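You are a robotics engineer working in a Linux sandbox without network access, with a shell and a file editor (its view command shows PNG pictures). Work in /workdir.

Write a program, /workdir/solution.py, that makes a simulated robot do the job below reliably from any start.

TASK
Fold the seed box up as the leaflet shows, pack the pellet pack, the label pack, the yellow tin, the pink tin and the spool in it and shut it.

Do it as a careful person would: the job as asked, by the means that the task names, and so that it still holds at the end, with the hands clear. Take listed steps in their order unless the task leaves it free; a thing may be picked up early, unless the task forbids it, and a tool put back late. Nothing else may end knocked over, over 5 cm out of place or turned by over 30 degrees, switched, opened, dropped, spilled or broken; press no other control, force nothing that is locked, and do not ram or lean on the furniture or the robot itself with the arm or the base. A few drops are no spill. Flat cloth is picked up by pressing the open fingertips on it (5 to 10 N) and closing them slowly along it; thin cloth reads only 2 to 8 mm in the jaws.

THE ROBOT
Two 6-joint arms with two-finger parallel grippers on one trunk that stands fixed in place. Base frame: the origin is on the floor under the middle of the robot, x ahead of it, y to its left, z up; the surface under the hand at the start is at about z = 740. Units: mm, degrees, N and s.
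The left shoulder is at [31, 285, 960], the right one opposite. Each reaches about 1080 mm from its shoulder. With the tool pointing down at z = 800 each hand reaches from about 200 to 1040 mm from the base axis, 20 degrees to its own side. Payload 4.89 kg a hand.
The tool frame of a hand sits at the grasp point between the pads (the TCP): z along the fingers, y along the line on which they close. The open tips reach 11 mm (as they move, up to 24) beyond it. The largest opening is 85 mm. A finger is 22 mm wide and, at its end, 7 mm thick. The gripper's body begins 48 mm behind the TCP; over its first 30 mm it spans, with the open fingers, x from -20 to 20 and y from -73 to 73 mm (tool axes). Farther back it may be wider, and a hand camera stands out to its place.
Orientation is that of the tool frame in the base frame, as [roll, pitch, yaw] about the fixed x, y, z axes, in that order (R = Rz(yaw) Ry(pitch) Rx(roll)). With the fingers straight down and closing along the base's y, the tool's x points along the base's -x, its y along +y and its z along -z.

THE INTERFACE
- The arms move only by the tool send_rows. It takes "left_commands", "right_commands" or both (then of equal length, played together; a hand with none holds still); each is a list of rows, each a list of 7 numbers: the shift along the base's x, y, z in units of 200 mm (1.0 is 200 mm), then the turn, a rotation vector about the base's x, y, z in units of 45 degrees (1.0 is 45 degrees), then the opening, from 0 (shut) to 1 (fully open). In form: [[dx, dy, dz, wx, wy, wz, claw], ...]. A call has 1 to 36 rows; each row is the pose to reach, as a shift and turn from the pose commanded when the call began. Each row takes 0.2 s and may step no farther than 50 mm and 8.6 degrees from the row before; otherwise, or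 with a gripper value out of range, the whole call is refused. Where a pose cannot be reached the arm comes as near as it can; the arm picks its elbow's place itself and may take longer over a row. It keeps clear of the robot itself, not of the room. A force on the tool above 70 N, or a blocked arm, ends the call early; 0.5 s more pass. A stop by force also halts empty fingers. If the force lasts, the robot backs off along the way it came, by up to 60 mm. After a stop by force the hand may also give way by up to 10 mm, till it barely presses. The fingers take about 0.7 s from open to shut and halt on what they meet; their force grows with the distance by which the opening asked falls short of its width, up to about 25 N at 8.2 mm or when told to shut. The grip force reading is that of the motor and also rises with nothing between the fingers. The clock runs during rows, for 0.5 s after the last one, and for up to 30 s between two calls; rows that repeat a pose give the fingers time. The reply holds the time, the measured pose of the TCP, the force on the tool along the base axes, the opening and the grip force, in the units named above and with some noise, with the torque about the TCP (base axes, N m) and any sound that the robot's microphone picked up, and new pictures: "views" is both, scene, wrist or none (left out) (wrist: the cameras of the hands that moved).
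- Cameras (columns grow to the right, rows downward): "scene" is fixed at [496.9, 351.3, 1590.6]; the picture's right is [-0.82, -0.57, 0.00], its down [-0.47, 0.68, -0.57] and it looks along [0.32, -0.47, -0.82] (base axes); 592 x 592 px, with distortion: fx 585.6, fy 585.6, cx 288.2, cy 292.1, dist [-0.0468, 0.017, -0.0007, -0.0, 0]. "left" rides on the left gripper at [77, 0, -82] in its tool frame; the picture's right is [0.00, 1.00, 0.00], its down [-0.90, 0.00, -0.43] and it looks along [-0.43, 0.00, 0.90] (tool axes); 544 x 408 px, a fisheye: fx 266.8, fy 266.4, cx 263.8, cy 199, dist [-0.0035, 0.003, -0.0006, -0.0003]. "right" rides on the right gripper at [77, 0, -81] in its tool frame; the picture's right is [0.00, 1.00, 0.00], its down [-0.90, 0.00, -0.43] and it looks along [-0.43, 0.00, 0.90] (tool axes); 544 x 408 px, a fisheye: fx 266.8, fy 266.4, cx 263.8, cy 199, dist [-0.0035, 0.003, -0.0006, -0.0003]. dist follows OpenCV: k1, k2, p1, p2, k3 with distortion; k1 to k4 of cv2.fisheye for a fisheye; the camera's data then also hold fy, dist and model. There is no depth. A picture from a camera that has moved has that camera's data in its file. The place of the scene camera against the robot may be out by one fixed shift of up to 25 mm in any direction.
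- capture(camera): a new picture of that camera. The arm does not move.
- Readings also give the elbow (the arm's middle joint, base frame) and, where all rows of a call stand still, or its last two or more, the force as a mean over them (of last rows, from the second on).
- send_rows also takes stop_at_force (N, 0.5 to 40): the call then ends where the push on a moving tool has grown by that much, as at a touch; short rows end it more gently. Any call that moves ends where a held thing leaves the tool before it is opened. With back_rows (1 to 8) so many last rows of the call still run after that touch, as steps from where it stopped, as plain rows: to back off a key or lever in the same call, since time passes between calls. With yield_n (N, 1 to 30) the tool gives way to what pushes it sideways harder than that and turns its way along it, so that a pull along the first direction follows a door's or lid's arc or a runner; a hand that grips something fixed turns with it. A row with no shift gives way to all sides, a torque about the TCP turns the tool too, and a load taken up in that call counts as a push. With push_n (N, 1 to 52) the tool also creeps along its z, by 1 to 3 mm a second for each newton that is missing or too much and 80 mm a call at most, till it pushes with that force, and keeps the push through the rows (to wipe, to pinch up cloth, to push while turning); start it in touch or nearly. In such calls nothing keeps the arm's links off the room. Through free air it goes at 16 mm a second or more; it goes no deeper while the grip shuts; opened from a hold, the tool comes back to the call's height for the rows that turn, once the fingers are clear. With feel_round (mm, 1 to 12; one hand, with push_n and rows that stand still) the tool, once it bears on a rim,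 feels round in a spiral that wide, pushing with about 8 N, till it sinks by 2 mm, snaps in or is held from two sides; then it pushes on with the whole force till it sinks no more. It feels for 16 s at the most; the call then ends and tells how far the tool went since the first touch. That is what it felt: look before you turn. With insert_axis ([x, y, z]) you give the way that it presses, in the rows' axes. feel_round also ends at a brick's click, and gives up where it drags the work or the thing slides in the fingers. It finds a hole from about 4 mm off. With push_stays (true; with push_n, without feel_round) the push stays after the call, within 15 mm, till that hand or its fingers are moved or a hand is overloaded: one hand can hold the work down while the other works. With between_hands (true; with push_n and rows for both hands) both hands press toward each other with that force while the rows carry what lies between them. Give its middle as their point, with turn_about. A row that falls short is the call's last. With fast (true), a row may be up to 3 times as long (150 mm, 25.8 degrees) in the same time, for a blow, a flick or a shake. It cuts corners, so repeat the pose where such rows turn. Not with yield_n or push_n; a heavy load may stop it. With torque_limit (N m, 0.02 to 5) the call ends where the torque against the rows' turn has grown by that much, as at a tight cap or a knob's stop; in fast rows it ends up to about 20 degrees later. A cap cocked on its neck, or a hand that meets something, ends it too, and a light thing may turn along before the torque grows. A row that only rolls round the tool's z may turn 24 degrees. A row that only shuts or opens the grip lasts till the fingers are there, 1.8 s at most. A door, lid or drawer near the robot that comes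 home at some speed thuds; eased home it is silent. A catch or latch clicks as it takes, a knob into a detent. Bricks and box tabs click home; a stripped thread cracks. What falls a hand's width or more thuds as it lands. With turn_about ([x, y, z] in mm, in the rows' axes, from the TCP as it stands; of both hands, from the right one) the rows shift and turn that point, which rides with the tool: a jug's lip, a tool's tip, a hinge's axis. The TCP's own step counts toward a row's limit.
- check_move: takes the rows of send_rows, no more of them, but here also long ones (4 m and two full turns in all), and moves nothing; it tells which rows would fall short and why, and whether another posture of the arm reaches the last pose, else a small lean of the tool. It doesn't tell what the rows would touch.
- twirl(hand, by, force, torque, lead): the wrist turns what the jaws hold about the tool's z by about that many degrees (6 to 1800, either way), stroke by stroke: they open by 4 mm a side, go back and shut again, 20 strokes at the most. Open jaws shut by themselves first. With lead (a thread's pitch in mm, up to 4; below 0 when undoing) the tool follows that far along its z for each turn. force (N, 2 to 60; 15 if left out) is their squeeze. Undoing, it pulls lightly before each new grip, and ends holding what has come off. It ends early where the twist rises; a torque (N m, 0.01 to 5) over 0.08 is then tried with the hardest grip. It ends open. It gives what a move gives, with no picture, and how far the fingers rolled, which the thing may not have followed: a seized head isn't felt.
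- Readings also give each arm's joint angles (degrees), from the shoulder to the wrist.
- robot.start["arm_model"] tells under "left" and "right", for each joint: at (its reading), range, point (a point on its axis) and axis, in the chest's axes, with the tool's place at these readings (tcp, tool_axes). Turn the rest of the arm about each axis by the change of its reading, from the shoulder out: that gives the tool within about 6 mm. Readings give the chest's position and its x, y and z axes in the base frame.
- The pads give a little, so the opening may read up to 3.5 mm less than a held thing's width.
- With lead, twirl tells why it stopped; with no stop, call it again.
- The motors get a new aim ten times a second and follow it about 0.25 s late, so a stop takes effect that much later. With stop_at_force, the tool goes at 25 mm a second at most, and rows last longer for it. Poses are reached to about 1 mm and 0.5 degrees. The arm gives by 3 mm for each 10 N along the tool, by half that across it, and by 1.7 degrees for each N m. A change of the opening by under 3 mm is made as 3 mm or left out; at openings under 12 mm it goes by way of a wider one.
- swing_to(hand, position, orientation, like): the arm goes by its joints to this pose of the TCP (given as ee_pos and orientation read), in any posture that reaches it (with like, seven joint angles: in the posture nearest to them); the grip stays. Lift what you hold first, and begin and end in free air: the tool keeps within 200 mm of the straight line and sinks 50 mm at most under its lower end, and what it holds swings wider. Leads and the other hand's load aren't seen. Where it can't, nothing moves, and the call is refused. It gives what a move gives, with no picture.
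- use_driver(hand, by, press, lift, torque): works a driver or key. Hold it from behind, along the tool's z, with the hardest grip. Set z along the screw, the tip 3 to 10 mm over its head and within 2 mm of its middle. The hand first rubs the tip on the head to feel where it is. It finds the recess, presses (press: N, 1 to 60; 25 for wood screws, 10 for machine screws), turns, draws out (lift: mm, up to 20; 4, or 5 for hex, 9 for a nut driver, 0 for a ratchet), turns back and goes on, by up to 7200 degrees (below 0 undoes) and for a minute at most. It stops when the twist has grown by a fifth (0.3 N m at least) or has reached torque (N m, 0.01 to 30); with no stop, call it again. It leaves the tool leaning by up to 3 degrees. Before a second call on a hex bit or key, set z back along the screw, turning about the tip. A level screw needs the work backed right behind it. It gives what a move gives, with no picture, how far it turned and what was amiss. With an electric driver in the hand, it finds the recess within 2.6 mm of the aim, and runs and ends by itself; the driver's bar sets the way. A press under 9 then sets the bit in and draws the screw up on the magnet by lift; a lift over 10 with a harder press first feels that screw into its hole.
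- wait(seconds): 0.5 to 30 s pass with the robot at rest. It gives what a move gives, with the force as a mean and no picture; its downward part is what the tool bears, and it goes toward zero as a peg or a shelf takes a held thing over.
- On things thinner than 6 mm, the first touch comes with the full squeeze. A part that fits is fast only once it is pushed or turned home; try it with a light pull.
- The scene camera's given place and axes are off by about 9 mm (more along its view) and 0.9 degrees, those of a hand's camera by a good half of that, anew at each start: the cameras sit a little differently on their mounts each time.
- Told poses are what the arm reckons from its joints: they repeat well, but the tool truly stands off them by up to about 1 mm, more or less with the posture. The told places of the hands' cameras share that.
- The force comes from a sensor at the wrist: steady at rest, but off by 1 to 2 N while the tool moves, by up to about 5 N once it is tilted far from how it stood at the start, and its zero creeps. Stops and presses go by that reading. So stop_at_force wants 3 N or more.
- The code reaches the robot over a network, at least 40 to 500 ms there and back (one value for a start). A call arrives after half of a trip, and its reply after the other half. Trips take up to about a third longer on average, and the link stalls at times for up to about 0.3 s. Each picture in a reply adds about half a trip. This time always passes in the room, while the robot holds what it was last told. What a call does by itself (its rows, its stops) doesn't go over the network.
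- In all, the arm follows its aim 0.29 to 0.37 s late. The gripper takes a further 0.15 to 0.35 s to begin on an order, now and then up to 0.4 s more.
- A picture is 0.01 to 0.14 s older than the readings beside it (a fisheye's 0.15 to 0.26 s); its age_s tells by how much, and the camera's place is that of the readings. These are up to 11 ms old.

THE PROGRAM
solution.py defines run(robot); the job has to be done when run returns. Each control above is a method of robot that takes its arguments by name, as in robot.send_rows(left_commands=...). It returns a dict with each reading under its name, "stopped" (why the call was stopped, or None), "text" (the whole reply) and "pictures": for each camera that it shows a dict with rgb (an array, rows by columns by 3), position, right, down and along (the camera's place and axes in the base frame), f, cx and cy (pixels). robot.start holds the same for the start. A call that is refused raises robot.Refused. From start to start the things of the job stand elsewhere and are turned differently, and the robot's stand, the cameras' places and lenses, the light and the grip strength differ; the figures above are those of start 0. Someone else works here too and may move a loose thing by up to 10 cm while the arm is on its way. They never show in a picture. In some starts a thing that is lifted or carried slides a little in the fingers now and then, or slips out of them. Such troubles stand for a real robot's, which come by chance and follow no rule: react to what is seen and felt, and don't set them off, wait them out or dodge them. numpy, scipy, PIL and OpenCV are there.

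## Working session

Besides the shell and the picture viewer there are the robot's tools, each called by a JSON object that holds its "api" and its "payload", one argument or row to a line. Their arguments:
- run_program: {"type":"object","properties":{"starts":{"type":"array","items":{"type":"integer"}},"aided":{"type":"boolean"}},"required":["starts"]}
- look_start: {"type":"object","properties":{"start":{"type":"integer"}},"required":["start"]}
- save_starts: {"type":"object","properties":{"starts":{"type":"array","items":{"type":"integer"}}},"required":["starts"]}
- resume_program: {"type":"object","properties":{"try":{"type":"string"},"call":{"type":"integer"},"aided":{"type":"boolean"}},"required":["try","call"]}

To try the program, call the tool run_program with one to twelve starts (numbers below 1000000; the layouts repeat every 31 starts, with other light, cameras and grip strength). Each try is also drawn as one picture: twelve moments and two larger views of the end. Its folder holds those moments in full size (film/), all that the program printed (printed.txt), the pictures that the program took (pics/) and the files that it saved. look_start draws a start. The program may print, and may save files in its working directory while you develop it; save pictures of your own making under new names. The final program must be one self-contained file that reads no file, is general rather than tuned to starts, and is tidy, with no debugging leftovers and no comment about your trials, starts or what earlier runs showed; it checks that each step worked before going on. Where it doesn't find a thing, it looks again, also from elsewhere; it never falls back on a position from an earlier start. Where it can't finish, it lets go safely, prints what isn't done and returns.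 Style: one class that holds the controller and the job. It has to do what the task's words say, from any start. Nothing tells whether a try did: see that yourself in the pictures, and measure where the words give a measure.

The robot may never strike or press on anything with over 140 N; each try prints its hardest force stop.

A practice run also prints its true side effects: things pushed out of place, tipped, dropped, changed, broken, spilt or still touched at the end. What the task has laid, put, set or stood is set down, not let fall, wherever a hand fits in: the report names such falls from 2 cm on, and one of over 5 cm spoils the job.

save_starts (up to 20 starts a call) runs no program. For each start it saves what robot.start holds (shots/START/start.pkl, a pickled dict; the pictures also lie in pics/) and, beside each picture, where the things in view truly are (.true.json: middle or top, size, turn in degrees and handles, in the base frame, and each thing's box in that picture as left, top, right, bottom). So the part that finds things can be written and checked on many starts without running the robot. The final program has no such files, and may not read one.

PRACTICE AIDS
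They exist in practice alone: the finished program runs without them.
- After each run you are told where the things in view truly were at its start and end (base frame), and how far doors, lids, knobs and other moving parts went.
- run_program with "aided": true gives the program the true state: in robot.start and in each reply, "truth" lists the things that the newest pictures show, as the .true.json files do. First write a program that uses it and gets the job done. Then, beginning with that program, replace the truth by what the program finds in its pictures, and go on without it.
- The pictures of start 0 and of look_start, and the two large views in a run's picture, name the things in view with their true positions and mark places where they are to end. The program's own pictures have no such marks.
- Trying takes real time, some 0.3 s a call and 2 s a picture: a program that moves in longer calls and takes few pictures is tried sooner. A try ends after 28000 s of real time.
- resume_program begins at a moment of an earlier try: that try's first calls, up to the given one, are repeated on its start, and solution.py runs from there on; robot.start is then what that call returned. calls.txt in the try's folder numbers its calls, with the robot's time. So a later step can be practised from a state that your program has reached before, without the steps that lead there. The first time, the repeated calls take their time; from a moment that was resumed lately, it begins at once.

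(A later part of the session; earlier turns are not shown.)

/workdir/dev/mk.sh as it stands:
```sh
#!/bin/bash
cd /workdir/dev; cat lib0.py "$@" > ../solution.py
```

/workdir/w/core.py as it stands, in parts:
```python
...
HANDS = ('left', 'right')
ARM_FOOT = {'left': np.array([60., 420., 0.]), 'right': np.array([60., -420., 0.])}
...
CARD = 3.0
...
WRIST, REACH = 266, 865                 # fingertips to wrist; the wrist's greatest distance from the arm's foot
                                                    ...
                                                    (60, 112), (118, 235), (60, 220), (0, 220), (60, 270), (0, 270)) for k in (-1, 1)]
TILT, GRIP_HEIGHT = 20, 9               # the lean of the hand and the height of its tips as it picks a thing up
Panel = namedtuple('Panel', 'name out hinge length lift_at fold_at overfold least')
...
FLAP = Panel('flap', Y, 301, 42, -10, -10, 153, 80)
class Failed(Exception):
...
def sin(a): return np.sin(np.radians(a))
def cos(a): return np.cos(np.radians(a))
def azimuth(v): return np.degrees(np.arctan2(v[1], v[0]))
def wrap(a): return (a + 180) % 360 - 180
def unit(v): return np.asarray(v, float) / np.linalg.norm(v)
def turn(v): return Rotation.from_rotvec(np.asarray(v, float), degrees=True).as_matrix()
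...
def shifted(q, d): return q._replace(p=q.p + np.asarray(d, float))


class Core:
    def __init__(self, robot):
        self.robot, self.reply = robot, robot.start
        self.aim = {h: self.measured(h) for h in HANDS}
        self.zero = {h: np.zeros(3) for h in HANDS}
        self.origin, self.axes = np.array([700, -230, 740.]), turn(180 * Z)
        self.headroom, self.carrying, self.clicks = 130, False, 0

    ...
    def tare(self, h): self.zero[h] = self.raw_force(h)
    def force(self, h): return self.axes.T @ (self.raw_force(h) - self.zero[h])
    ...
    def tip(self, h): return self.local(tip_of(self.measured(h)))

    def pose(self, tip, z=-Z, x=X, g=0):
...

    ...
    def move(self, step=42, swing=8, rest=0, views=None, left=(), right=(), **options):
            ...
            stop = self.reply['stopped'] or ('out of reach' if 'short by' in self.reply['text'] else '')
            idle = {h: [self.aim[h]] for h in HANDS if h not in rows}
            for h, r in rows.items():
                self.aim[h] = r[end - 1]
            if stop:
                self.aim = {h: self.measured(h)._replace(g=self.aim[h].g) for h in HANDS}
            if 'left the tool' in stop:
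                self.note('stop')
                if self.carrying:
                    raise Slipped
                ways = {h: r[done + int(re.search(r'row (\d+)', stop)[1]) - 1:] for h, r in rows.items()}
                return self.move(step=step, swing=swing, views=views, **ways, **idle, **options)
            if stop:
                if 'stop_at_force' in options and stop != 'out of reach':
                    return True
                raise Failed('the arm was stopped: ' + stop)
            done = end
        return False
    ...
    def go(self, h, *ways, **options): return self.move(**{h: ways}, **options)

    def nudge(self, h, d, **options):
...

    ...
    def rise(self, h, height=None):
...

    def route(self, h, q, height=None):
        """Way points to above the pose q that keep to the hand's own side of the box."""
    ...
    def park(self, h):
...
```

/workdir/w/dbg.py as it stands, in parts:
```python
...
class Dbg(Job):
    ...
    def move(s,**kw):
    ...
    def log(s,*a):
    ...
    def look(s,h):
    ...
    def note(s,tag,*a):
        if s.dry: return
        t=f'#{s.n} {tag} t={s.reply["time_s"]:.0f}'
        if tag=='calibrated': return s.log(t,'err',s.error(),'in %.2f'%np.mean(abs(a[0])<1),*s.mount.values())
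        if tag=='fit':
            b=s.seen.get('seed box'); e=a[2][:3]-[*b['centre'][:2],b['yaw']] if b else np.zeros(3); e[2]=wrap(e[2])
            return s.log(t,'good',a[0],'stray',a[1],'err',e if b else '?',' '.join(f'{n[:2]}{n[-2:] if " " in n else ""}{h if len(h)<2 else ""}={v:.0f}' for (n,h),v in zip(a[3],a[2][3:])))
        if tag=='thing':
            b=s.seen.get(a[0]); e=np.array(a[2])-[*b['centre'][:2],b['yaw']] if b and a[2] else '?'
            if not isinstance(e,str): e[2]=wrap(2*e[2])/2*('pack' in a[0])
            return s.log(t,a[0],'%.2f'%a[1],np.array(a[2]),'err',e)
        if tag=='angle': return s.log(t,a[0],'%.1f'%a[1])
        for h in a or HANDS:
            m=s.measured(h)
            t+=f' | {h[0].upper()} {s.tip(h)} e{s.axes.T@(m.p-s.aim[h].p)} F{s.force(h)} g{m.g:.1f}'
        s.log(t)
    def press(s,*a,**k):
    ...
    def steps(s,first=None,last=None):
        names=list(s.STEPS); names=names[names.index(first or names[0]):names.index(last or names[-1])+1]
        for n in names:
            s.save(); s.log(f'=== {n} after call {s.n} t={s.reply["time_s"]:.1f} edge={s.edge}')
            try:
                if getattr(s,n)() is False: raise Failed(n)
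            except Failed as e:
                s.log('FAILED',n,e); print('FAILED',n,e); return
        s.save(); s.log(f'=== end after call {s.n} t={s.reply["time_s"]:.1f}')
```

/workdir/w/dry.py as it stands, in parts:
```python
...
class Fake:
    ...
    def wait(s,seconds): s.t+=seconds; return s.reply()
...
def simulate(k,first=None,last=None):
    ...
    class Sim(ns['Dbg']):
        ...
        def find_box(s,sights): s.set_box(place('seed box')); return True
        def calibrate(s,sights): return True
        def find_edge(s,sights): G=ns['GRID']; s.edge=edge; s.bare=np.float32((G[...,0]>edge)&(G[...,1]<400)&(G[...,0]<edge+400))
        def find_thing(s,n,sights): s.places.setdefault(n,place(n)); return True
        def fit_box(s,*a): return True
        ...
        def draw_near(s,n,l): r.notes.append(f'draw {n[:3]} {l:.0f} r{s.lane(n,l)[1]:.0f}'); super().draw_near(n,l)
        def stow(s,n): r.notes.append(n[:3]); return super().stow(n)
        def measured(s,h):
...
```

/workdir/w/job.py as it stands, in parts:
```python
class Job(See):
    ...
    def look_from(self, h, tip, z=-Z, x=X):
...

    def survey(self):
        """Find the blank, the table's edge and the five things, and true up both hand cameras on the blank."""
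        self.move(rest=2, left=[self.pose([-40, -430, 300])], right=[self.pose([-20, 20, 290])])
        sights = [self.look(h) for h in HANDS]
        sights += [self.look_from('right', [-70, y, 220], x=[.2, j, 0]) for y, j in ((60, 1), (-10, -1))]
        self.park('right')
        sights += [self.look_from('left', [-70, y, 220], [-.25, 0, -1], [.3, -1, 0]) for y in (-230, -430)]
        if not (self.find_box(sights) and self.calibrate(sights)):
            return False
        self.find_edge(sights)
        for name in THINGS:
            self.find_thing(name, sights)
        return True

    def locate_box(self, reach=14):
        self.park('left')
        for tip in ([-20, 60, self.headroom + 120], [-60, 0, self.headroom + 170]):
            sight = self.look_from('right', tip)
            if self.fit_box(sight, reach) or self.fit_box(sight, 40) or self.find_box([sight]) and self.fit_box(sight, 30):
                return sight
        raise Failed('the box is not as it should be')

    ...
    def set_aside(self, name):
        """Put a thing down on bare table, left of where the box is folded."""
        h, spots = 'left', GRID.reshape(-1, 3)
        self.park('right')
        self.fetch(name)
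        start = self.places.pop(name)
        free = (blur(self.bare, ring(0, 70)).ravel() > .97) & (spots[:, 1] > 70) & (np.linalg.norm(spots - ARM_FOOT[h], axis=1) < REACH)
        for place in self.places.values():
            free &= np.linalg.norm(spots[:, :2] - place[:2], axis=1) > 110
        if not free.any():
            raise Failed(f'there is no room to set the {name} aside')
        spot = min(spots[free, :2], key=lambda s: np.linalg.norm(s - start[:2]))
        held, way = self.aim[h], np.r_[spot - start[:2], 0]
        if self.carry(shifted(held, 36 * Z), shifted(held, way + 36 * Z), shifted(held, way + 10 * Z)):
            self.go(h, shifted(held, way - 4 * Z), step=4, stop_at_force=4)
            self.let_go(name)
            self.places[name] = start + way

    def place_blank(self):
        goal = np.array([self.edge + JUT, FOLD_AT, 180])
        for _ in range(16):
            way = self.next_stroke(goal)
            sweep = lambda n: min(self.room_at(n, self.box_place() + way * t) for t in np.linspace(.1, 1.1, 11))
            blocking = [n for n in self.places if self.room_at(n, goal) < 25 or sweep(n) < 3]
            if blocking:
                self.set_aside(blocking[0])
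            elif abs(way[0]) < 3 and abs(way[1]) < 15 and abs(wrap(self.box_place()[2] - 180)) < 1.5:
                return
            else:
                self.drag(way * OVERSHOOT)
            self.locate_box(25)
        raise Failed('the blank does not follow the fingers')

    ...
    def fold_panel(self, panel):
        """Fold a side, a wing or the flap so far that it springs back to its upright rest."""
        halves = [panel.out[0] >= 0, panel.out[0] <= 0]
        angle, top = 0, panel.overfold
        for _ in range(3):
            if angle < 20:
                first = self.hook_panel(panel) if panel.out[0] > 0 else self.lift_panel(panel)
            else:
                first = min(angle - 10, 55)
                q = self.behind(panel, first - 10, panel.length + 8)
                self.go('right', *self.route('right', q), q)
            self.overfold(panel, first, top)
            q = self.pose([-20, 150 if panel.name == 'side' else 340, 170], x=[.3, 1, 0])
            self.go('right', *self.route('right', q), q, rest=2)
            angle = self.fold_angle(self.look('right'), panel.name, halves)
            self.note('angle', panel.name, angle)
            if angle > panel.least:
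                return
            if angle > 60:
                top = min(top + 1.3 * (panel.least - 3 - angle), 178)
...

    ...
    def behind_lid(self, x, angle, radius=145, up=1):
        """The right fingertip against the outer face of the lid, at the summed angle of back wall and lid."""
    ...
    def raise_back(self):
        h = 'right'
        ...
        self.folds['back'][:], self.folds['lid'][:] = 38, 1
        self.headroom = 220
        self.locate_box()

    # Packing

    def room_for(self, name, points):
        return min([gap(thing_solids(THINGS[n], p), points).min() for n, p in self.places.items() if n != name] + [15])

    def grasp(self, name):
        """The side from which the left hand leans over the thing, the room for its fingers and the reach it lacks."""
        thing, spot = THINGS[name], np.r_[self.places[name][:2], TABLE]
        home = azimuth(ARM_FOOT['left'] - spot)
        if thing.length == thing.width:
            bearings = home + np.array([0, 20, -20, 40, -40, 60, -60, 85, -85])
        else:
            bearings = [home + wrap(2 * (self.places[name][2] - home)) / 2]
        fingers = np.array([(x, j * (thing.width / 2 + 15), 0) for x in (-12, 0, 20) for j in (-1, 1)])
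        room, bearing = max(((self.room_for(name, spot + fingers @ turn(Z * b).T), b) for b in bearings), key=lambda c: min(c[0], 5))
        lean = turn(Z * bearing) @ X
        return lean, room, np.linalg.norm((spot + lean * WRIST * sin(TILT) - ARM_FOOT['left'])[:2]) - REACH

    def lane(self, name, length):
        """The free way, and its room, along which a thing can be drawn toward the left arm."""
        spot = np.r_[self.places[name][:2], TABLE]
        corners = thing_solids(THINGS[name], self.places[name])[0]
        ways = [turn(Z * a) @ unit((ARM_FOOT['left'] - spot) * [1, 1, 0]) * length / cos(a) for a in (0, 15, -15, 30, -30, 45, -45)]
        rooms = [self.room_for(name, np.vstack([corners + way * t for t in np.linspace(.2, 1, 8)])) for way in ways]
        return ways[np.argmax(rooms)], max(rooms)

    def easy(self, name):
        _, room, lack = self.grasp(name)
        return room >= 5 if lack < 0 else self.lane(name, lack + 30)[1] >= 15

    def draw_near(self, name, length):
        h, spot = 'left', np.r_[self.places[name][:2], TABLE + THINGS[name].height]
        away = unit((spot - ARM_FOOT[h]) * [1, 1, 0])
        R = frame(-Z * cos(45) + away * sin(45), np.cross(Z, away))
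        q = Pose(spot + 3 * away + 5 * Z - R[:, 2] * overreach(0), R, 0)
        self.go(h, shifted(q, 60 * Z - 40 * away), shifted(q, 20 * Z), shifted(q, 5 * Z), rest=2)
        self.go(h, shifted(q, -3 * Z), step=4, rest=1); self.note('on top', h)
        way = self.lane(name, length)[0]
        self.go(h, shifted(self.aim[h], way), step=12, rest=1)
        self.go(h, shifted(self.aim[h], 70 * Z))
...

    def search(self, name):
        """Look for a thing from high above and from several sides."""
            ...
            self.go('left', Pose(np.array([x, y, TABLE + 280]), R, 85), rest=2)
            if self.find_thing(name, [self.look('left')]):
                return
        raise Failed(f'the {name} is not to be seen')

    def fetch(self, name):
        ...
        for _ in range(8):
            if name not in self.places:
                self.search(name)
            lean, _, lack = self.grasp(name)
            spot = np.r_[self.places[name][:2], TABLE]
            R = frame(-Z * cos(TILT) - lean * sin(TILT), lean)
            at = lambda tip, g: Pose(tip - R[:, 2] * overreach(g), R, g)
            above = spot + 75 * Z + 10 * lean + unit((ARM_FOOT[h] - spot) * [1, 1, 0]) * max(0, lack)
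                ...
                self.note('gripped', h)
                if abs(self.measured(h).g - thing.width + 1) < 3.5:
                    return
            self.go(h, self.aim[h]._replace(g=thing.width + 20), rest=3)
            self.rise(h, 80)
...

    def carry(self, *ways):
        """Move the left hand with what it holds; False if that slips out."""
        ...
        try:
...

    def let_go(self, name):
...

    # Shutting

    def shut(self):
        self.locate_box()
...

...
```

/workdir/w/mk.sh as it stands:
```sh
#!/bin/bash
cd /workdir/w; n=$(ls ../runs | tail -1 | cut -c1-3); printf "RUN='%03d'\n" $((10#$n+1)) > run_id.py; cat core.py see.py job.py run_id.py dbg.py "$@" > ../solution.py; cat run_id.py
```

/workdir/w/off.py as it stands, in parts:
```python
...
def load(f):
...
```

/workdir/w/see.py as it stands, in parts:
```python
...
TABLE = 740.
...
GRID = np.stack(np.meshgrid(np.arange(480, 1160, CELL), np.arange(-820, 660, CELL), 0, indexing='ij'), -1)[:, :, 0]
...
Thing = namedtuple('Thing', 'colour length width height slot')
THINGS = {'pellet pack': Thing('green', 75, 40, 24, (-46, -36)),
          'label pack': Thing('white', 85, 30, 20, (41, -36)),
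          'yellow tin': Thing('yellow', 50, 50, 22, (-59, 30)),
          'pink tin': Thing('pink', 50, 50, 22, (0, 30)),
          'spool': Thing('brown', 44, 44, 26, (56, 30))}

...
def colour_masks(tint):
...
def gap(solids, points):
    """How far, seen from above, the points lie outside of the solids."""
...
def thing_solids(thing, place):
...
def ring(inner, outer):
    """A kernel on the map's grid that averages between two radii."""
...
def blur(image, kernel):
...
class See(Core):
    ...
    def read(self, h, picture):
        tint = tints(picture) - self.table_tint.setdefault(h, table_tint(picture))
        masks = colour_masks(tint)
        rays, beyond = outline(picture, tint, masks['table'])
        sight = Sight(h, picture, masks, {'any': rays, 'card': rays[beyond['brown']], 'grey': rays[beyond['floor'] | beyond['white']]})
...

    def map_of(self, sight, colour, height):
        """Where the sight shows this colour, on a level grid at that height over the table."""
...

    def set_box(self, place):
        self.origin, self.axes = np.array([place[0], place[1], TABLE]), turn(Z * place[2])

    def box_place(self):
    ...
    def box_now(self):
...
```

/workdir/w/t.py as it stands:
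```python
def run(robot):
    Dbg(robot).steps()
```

View /workdir/v.png

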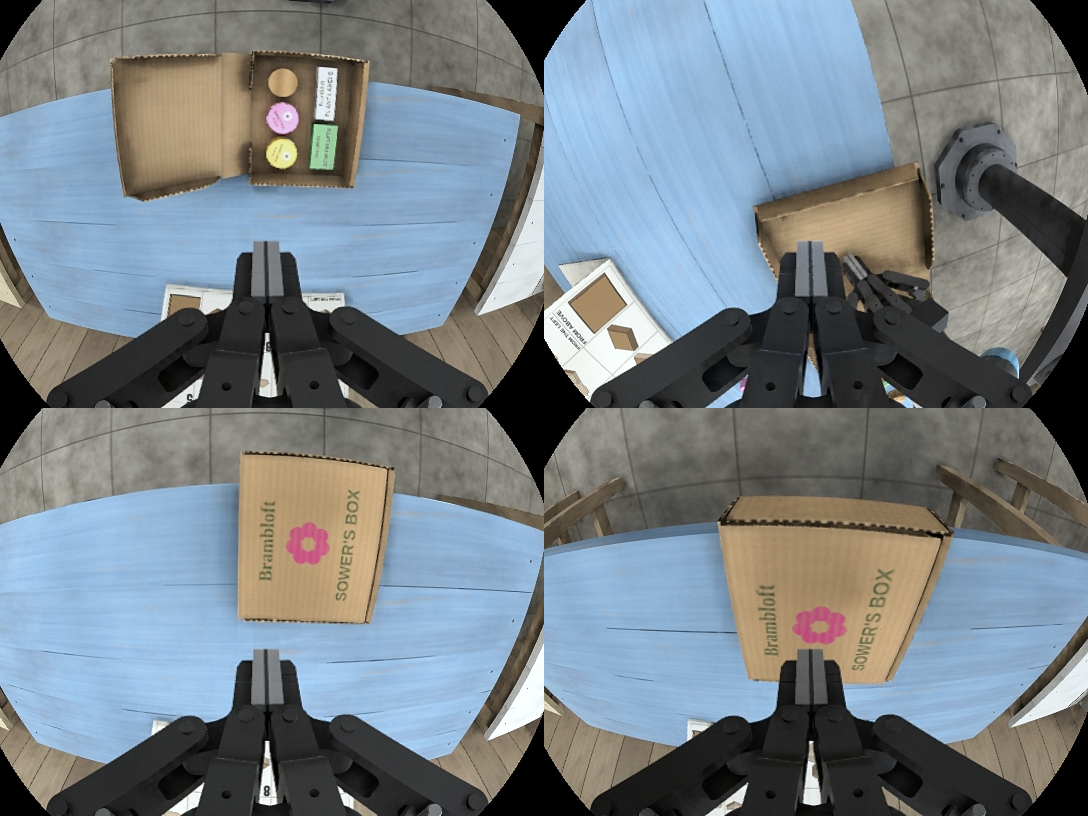

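```bash
cd /workdir/w; python - <<'E'
def rep(s,a,b):
    assert s.count(a)==1,(s.count(a),a)
    return s.replace(a,b)
def between(s,a,b,new):
    i=s.index(a); j=s.index(b,i) if b else len(s)
    return s[:i]+new+s[j:]

s=open('core.py').read()
s=rep(s,"self.headroom, self.carrying, self.clicks = 130, False, 0","self.headroom, self.held, self.clicks = 130, None, 0")
s=rep(s,"""                if self.carrying:
                    raise Slipped""","""                if self.held:
                    self.held = None
                    raise Slipped""")
s=rep(s,"TILT, GRIP_HEIGHT = 20, 9 ","TILT, GRIP_HEIGHT = 20, 9 ")
open('core.py','w').write(s)

s=open('see.py').read()
s=rep(s,"24, (-46, -36))","24, (44, -27))"); s=rep(s,"20, (41, -36))","20, (-42, -32))")
s=rep(s,"22, (-59, 30))","22, (-59, 24))"); s=rep(s,"22, (0, 30))","22, (0, 35))"); s=rep(s,"26, (56, 30))","26, (57, 28))")
s=rep(s,"""    masks = colour_masks(tint)
""","""    masks = {**colour_masks(tint), 'light': tint[..., 2]}
""")
s=rep(s,"    def set_box(self, place):","""    def tray_contents(self, sight):
        \"\"\"Where, in the box's axes, the things lie that the sight shows in the tray.\"\"\"
        spots = (GRID - self.origin) @ self.axes
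        inside, found = (abs(spots[..., 0]) < 88) & (abs(spots[..., 1]) < 70), {}
        for name, thing in THINGS.items():
            score = blur(self.map_of(sight, thing.colour, thing.height), ring(0, thing.width / 2 - 4))
            if thing.colour == 'brown':
                light = self.map_of(sight, 'light', thing.height)
                score = (score > .9) * 3 * (blur(light, ring(10, thing.width / 2 - 2)) - blur(light, ring(thing.width / 2 + 2, thing.width / 2 + 8)))
            score *= inside
            self.note('tray', name, score.max(), spots.reshape(-1, 3)[score.argmax(), :2])
            if score.max() > .5:
                found[name] = spots[score > .9 * score.max(), :2].mean(0)
        return found

    def set_box(self, place):""")
open('see.py','w').write(s)

s=open('job.py').read()
s=between(s,"    def survey(self):","    def locate_box(",'''    def survey(self):
        """Find the blank, the table's edge and the five things, and true up both hand cameras on the blank."""
        for middle in ((700, -230), (760, -130), (760, -330)):
            self.set_box((*middle, 180))
            self.move(rest=2, left=[self.pose([-40, -430, 300])], right=[self.pose([-20, 20, 290])])
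            sights = [self.look(h) for h in HANDS]
            sights += [self.look_from('right', [-70, y, 220], x=[.2, j, 0]) for y, j in ((60, 1), (-10, -1))]
            self.park('right')
            sights += [self.look_from('left', [-70, y, 220], [-.25, 0, -1], [.3, -1, 0]) for y in (-230, -430)]
            if self.find_box(sights) and self.calibrate(sights):
                self.find_edge(sights)
                for name in THINGS:
                    self.find_thing(name, sights)
                return
        raise Failed('the flat box is not to be seen')

''')
s=between(s,"        held, way = self.aim[h], np.r_[spot","    def place_blank(",'''        grip, way = self.aim[h], np.r_[spot - start[:2], 0]
        try:
            self.go(h, shifted(grip, 36 * Z), shifted(grip, way + 36 * Z), shifted(grip, way + 20 * Z), rest=1)
            self.go(h, shifted(grip, way - 4 * Z), step=4, stop_at_force=4)
            self.let_go()
            self.places[name] = start + way
        except Slipped:
            self.search(name)

''')
s=rep(s,"""            q = self.pose([-20, 150 if panel.name == 'side' else 340, 170], x=[.3, 1, 0])
""","""            q = self.pose([-20, {'side': 150, 'wing': 340, 'flap': 280}[panel.name], 170], x=[1, -.3, 0] if panel is FLAP else [.3, 1, 0])
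""")
s=rep(s,"""        self.headroom = 220
        self.locate_box()

    # Packing""","""        self.headroom = 220
        self.locate_box()
        if self.folds['back'][0] < 20:
            raise Failed('the back wall has not come up')

    # Packing""")
s=between(s,"    def grasp(self, name):","    def draw_near(",'''    def grasp(self, name):
        """The side from which the left hand leans over the thing, the room for its fingers and the reach it lacks."""
        thing, spot = THINGS[name], np.r_[self.places[name][:2], TABLE]
        home = azimuth(ARM_FOOT['left'] - spot)
        if thing.length == thing.width:
            bearings = home + np.array([0, 20, -20, 40, -40, 60, -60, 85, -85])
        else:
            bearings = [home + wrap(2 * (self.places[name][2] - home)) / 2]
        fingers = np.array([(x, j * (thing.width / 2 + 15), 0) for x in (-12, 0, 20) for j in (-1, 1)])
        knuckles = np.array([(x, j * (thing.width / 2 + 35), 0) for x in (-5, 35) for j in (-1, 1)])
        walls = [solid for solid in self.box_now() if solid[:, 2].max() > TABLE + 20]

        def room_at(bearing):
            R = turn(Z * bearing)
            return min(self.room_for(name, spot + fingers @ R.T), gap(walls, spot + knuckles @ R.T).min())
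        bearing = max(bearings, key=lambda b: min(room_at(b), 5))
        lean = turn(Z * bearing) @ X
        return lean, room_at(bearing), np.linalg.norm((spot + lean * WRIST * sin(TILT) - ARM_FOOT['left'])[:2]) - REACH

    def lane(self, name, length):
        """The free way, and its room, along which a thing can be drawn toward the left arm."""
        spot = np.r_[self.places[name][:2], TABLE]
        corners = thing_solids(THINGS[name], self.places[name])[0]
        ways = [turn(Z * a) @ unit((ARM_FOOT['left'] - spot) * [1, 1, 0]) * length / cos(min(abs(a), 45))
                for a in (0, -15, 15, -30, 30, -45, 45, -60)]
        rooms = [min(self.room_for(name, np.vstack([corners + way * t for t in np.linspace(.2, 1, 8)])),
                     spot[0] + way[0] - self.edge - 25) for way in ways]
        return ways[np.argmax(rooms)], max(rooms)

    def easy(self, name):
        _, room, lack = self.grasp(name)
        return room >= 5 if lack < 0 else self.lane(name, lack + 30)[1] >= 15

''')
s=rep(s,"""            if self.find_thing(name, [self.look('left')]):
                return
        raise Failed(f'the {name} is not to be seen')""","""            if self.find_thing(name, [self.look('left')]):
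                return True
        return False""")
s=rep(s,"""            if name not in self.places:
                self.search(name)
            lean, _, lack = self.grasp(name)
            spot""","""            if name not in self.places and not self.search(name):
                raise Failed(f'the {name} is not to be seen')
            lean, _, lack = self.grasp(name)
            spot""")
s=rep(s,"""            lean, _, lack = self.grasp(name)
            if lack > 0:
                self.draw_near(name, lack + 30)
                continue""","""            lean, room, lack = self.grasp(name)
            if lack > 0 or room < -2:
                self.draw_near(name, max(lack, 0) + 30)
                continue""")
s=rep(s,"""                if abs(self.measured(h).g - thing.width + 1) < 3.5:
                    return""","""                if abs(self.measured(h).g - thing.width + 1) < 3.5:
                    self.held = name
                    return""")
s=between(s,"    def carry(self, *ways):","    # Shutting",'''    def let_go(self):
        name, self.held = self.held, None
        self.go('left', self.aim['left']._replace(g=THINGS[name].width + 7), rest=3)
        self.rise('left', 100)

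    def stow(self, name, slots):
        """Set the held thing down at the first of these places where it reaches the tray's floor; tell which."""
        h, g = 'left', self.aim['left'].g
        at = lambda x, y, up: self.pose([x - 3, y, GRIP_HEIGHT + up], [-sin(TILT), 0, -cos(TILT)], X, g)
        lifted = shifted(self.aim[h], 36 * Z)
        clear = shifted(lifted, self.axes @ Y * min(0, -165 - self.tip(h)[1]))
        lane = min(slots[0][0], 0)
        self.go(h, lifted, clear, at(lane, -165, 36), at(lane, -150, 68))
        for slot in slots:
            self.go(h, at(self.tip(h)[0] + 3, self.tip(h)[1], 68), at(*slot, 68), at(*slot, 52), rest=1)
            self.go(h, at(*slot, -3), step=5, stop_at_force=4)
            self.note('set down', h)
            if self.tip(h)[2] < GRIP_HEIGHT + CARD + 12:
                break
        self.let_go()
        self.go(h, shifted(self.aim[h], self.axes @ Y * (-170 - slot[1])))
        return np.array(slot)

    def free_slots(self, name, stowed):
        """Places for a thing in the tray, those farthest from the other things first."""
        thing = THINGS[name]
        if all(np.linalg.norm(place - THINGS[n].slot) < 8 for n, place in stowed.items()):
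            return [thing.slot, np.add(thing.slot, (-4, 0)), thing.slot]
        slots = [np.array([x * (84 - thing.length / 2), y * (47 - thing.width / 2)]) for x in np.linspace(-1, 1, 7) for y in (-1, 0, 1)]
        room = lambda slot: min(np.max(abs(slot - place) - np.add(THINGS[n][1:3], thing[1:3]) / 2 - (0, 11)) for n, place in stowed.items())
        return sorted(slots, key=room, reverse=True)[:4]

    def pack(self):
        stowed, waiting = {}, list(THINGS)
        for _ in range(6):
            self.park('right')
            self.headroom = 110
            try:
                while waiting:
                    for name in waiting:
                        if name not in self.places and not self.search(name):
                            raise Failed(f'the {name} is not to be seen')
                    nearest = min(waiting, key=lambda n: np.linalg.norm(self.places[n][:2] - ARM_FOOT['left'][:2]))
                    name = next(filter(self.easy, waiting), nearest)
                    self.fetch(name)
                    del self.places[name]
                    stowed[name] = self.stow(name, self.free_slots(name, stowed))
                    waiting.remove(name)
            except Slipped:
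                self.note('slipped', 'left')
            self.headroom = 220
            seen = self.tray_contents(self.locate_box())
            stowed.update({n: place for n, place in seen.items() if n not in self.places})
            for name in [n for n in stowed if n not in seen]:
                self.park('right')
                if self.search(name):
                    del stowed[name]
            waiting = [n for n in THINGS if n not in stowed]
            if not waiting:
                return
        raise Failed('things keep slipping out of the fingers')

''')
s=between(s,"    def shut(self):",None,'''    def tuck_lid(self):
        """Swing the lid over while a left fingertip on the rim holds the tray and guides the flap in."""
        at = lambda a: self.behind_lid(10, a, 110, -1)
        start = shifted(at(35), 80 * self.axes @ Y)
        self.go('right', shifted(start, 60 * self.axes @ Y + 170 * Z), shifted(start, 40 * self.axes @ Y + 40 * Z), start, at(35))
        horn = self.pose([0, -87, 56.5], [0, .18, -1], -Y)
        self.go('left', shifted(horn, 60 * Z), shifted(horn, 20 * Z), shifted(horn, 5 * Z), rest=2)
        self.tare('left')
        self.nudge('left', -11 * Z, step=4, rest=2)
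        self.press('left', [0, 0, 18])
        self.go('right', *map(at, np.linspace(35, 135, 26)), rest=2)
        self.tare('right')
        for first, last in ((135, 150), (150, 160), (160, 165), (165, 170), (170, 174)):
            self.go('right', *map(at, np.linspace(first, last, 4)), rest=2); self.note(last)
            if np.linalg.norm(self.force('right')) > 12:
                raise Failed('the lid jams')
        self.nudge('left', [0, -5, 14])
        self.nudge('left', [40, -150, 70])
        for name, angle in (('back', 88), ('lid', 91), ('flap', 88)):
            self.folds[name][:] = angle

    def hold_lid(self):
        """Keep the lid pressed down until its creases have settled, and let it go slowly."""
        self.go('right', self.behind_lid(10, 183, 110, -1), step=4, rest=2)
        self.press('right', 7 * Z, mask=Z); self.note('lid down', 'right')
        for _ in range(3):
            self.robot.wait(seconds=30)
        self.nudge('right', 25 * Z, step=2, rest=2)

    def shut(self):
        self.tuck_lid()
        self.headroom = 130
        for _ in range(3):
            self.hold_lid()
            self.locate_box()
            self.fit_box(self.look_from('right', [70, 20, 150], [-.3, 0, -1]))
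            if self.folds['back'][0] + self.folds['lid'][0] > 175:
                return
            over = self.behind_lid(10, 165, 110, -1)
            self.go('right', *self.route('right', over), over)
        raise Failed('the lid does not stay shut')

    def push_from_edge(self):
        """Push the box wholly onto the table."""
        at = lambda x: self.pose([x, 0, 28], [-.25, 0, -1])
        self.park('right')
        self.go('left', *self.route('left', at(135), 100), at(135))
        self.go('left', at(114 - 45), step=6, rest=2)
        self.go('left', at(100), shifted(at(100), 100 * Z))
        self.set_box(self.box_place() + [45, 0, 0])
        self.locate_box(25)

    def stand_clear(self):
        """Put down what is held, and take both hands up."""
        for h in HANDS:
            try:
                if h == 'left' and self.held:
                    self.held = None
                    self.nudge(h, -(self.tip(h)[2] - 4) * Z, step=5, stop_at_force=4)
                if self.measured(h).g > self.aim[h].g + 3:
                    self.go(h, self.aim[h]._replace(g=min(self.measured(h).g + 12, 85)), rest=3)
                self.rise(h, 200)
            except (Failed, self.robot.Refused) as trouble:
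                print(f'The {h} hand cannot be taken up: {trouble}')

    STEPS = ('survey', 'place_blank', 'fold_sides', 'fold_ears', 'fold_front', 'fold_lid_edges', 'raise_back', 'pack', 'shut', 'push_from_edge')
''')
open('job.py','w').write(s)

s=open('dbg.py').read()
s=rep(s,"        if tag=='angle':","        if tag=='tray': return s.log(t,a[0],'%.2f'%a[1],a[2])\n        if tag=='angle':")
s=rep(s,"s.log('FAILED',n,e); print('FAILED',n,e); return","s.log('FAILED',n,e); print('FAILED',n,e); s.stand_clear(); return")
open('dbg.py','w').write(s)
s=open('dry.py').read()
s=rep(s,"def stow(s,n): r.notes.append(n[:3]); return super().stow(n)","def stow(s,n,sl): r.notes.append(n[:3]); s.done_=getattr(s,'done_',{}); s.done_[n]=super().stow(n,sl); return s.done_[n]\n        def tray_contents(s,sight): return s.done_")
open('dry.py','w').write(s)
E
./mk.sh t.py; OMP_NUM_THREADS=1 python dry.py L; cat off.py | head -30
```

```text
RUN='046'
0: 256 calls 815s [-158   84    8] r15 pel r15 yel r15 draw lab 80 r15 lab r15 pin r15 draw spo 45 r15 spo
1: 251 calls 794s [-122   83  -11] r15 draw pel 141 r15 pel r15 lab r15 yel r15 pin r15 spo
2: 251 calls 790s [-86 -59   3] r15 draw pel 62 r15 pel r15 lab r15 yel r15 pin r15 spo
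3: 251 calls 790s [-133   -2  -16] r15 draw pel 53 r15 pel r15 lab r15 yel r15 pin r15 spo
4: 264 calls 818s r15 ASIDE pel [656.  72.] [-92  55  -4] r15 pel r15 draw lab 125 r15 lab r15 yel r15 pin r15 spo
5: 251 calls 791s [-180  -71  -20] r15 draw pel 95 r15 pel r15 lab r15 yel r15 pin r15 spo
6: 256 calls 805s [-106  -12   20] r15 draw pel 102 r15 pel r15 draw lab 44 r15 lab r15 yel r15 pin r15 spo
7: 251 calls 791s [-85 -65  25] r15 pel r15 lab r15 draw yel 70 r15 yel r15 pin r15 spo
8: 264 calls 816s r15 ASIDE pel [652.  72.] [-157 -100   -3] r15 pel r15 lab r15 yel r15 pin r15 draw spo 76 r15 spo
9: 251 calls 791s [-101   17    8] r15 pel r15 lab r15 yel r15 draw pin 70 r15 pin r15 spo
10: 246 calls 778s [-167  -12   -4] r15 pel r15 lab r15 yel r15 pin r15 spo
11: 256 calls 807s [-206 -109   25] r15 pel r15 draw lab 37 r15 draw lab 30 r15 lab r15 yel r15 pin r15 spo
12: 259 calls 799s r15 ASIDE yel [788. 132.] [-81  66  13] r15 pel r15 lab r15 yel r15 pin r15 spo
13: 264 calls 816s r15 ASIDE spo [656.  72.] [-153   20   16] r15 pel r15 draw lab 131 r15 lab r15 yel r14 pin r15 spo
14: 274 calls 843s r15 ASIDE pel [704.  72.] [-143   39   24] r15 pel r15 draw lab 76 r15 draw lab 37 r12 draw lab 30 r14 lab r15 yel r15 pin r15 spo
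15: 251 calls 792s [-105   68   21] r15 pel r15 draw lab 46 r15 lab r15 yel r12 pin r15 spo
16: 246 calls 780s [-166    3    9] r15 pel r15 lab r15 yel r15 pin r15 spo
17: 246 calls 782s [-100 -183   10] r15 pel r15 lab r15 yel r15 pin r15 spo
18: 246 calls 778s [-128  -81    1] r15 pel r15 lab r15 yel r15 pin r15 spo
19: 246 calls 785s [-205 -104   19] r15 pel r15 lab r15 yel r15 pin r15 spo
20: 246 calls 785s [-124 -271  -34] r15 pel r15 lab r15 yel r15 pin r15 spo
21: 251 calls 796s [-111   -2   26] r15 pel r15 draw lab 112 r15 lab r15 yel r15 pin r15 spo
22: 254 calls 793s [-178   25   29] [-71  10  12] r15 pel r15 lab r15 yel r15 pin r15 spo
23: 251 calls 791s [-127   43   31] r15 pel r15 draw lab 115 r15 lab r15 yel r15 pin r15 spo
24: 256 calls 807s [-121  -32   -4] r15 draw pel 31 r15 pel r15 lab r15 draw yel 80 r15 yel r15 pin r15 spo
25: 264 calls 818s r15 ASIDE yel [736. 196.] [-185  -21  -18] r15 draw pel 115 r15 pel r15 lab r15 yel r15 pin r15 spo
26: 246 calls 782s [-156 -110    2] r15 pel r15 lab r15 yel r15 pin r15 spo
27: 251 calls 795s [-113   22  -31] r15 draw pel 53 r15 pel r15 lab r15 yel r15 pin r15 spo
28: 286 calls 875s [-114 -196    0] [-56  27 -50] [-21  59 -50] [  2  60 -50] [ 50  38 -50] [ -5  55 -17] r15 pel r15 lab r15 yel r15 pin r15 spo
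29: 251 calls 795s [-153  -64  -17] r15 draw pel 62 r15 pel r15 lab r15 yel r15 pin r15 spo
30: 251 calls 799s [-112 -142  -16] r15 pel r15 lab r15 yel r15 draw pin 73 r15 pin r15 spo
"""offline vision helpers"""
import pickle,glob,numpy as np,cv2
ns={}; exec(open('/workdir/w/core.py').read()+open('/workdir/w/see.py').read()+open('/workdir/w/job.py').read(),ns); globals().update({k:v for k,v in ns.items() if not k.startswith('__')})
np.set_printoptions(precision=2,suppress=True,linewidth=200)
def load(f):
    d=pickle.load(open(f if '/' in f else f'/workdir/w/log/{f}.pkl','rb')); s=Job.__new__(Job); s.__dict__.update(d['state']); s.seen=d['seen']
    return s,s.read(d['h'],d['picture'])
COL=dict(table=(0,0,160),floor=(90,90,90),white=(255,255,255),brown=(140,70,0),green=(0,255,0),yellow=(255,255,0),pink=(255,0,255))
def maskpic(sight):
    m=np.zeros_like(sight.picture['rgb'])
    for k,c in COL.items():
        if k in sight.masks: m[sight.masks[k]]=c
    return m
def px(s,sight,P):
    eye,axes=viewpoint(sight,s.mount[sight.hand]); return ray_pixels(sight.picture,(np.asarray(P,float)-eye)@axes)
def overlay(s,sight,solids,colour='card',k=2):
    im=cv2.resize(sight.picture['rgb'],None,fx=k,fy=k,interpolation=cv2.INTER_CUBIC)
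    for so in solids:
        n=len(so)
        eye=viewpoint(sight,s.mount[sight.hand])[0]; d=so-eye
        hull=so[cv2.convexHull(np.float32(d[:,:2]/-d[:,2:]),returnPoints=False)[:,0]]
        pts=np.vstack([np.linspace(a,b,12) for a,b in zip(hull,np.roll(hull,-1,0))])
        cv2.polylines(im,[np.int32((px(s,sight,pts)+.5)*k*8)],True,(0,255,255),1,cv2.LINE_AA,3)
    for p in ray_pixels(sight.picture,sight.outlines[colour]): im[min(int((p[1]+.5)*k),im.shape[0]-1),min(int((p[0]+.5)*k),im.shape[1]-1)]=(255,0,0)
    return im
def save(im,f='/workdir/v.png'): cv2.imwrite(f,np.ascontiguousarray(im[...,::-1]))
```

```bash
cd /workdir/w; python - <<'E'
from off import *
Job.note=lambda s,*a: print(*a)
for n in ('220','287','150'):
    s,sight=load('045_9_'+n); print(n,s.tray_contents(sight))
E
```

```text
tray pellet pack 0.0 [176.94 680.9 ]
tray label pack 0.0 [176.94 680.9 ]
tray yellow tin 0.0 [176.94 680.9 ]
tray pink tin 0.0 [176.94 680.9 ]
tray spool 0.6123444736003876 [ 65.01 -47.74]
220 {'spool': array([ 66.56, -18.58])}
tray pellet pack 0.90826267 [-58.85 -28.33]
tray label pack 1.0 [ 77.17 -31.78]
tray yellow tin 0.8750109 [-55.11  35.69]
tray pink tin 0.8842607 [ 0.89 35.91]
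tray spool 1.9632171392440796 [56.91 32.14]
287 {'pellet pack': array([-43.76, -32.27]), 'label pack': array([ 43.36, -38.27]), 'yellow tin': array([-56.09,  31.88]), 'pink tin': array([ 0.91, 31.91]), 'spool': array([58.91, 32.15])}
tray pellet pack 0.0 [171.37 591.82]
tray label pack 0.0 [171.37 591.82]
tray yellow tin 0.0 [171.37 591.82]
tray pink tin 0.0 [171.37 591.82]
tray spool 0.7155779600143433 [ 65.82 -42.75]
150 {'spool': array([ 67.86, -44.71])}
```

```bash
cd /workdir/w; sed -i 's/(score > .9) \* 3 \* /(score > .9) * 1.6 * /' see.py; ./mk.sh t.py; cat > sum.sh <<'E'
#!/bin/bash
# brief summary of logs
for f in "$@"; do echo "--- $f"; grep -E "FAILED|angle t|calibrated|>>|slipped|set down|drag|tray|rolled|rim t|lid down|=== end" $f | grep -v "right hand): the held" | grep -v "force on the tool changed" | sed -E 's/ e\[[^]]*\]//g; s/ t=[0-9]+//; s/ +/ /g' | cut -c1-110 | tr '\n' ';' ; echo; done
E
chmod +x sum.sh
```

```text
RUN='046'
```

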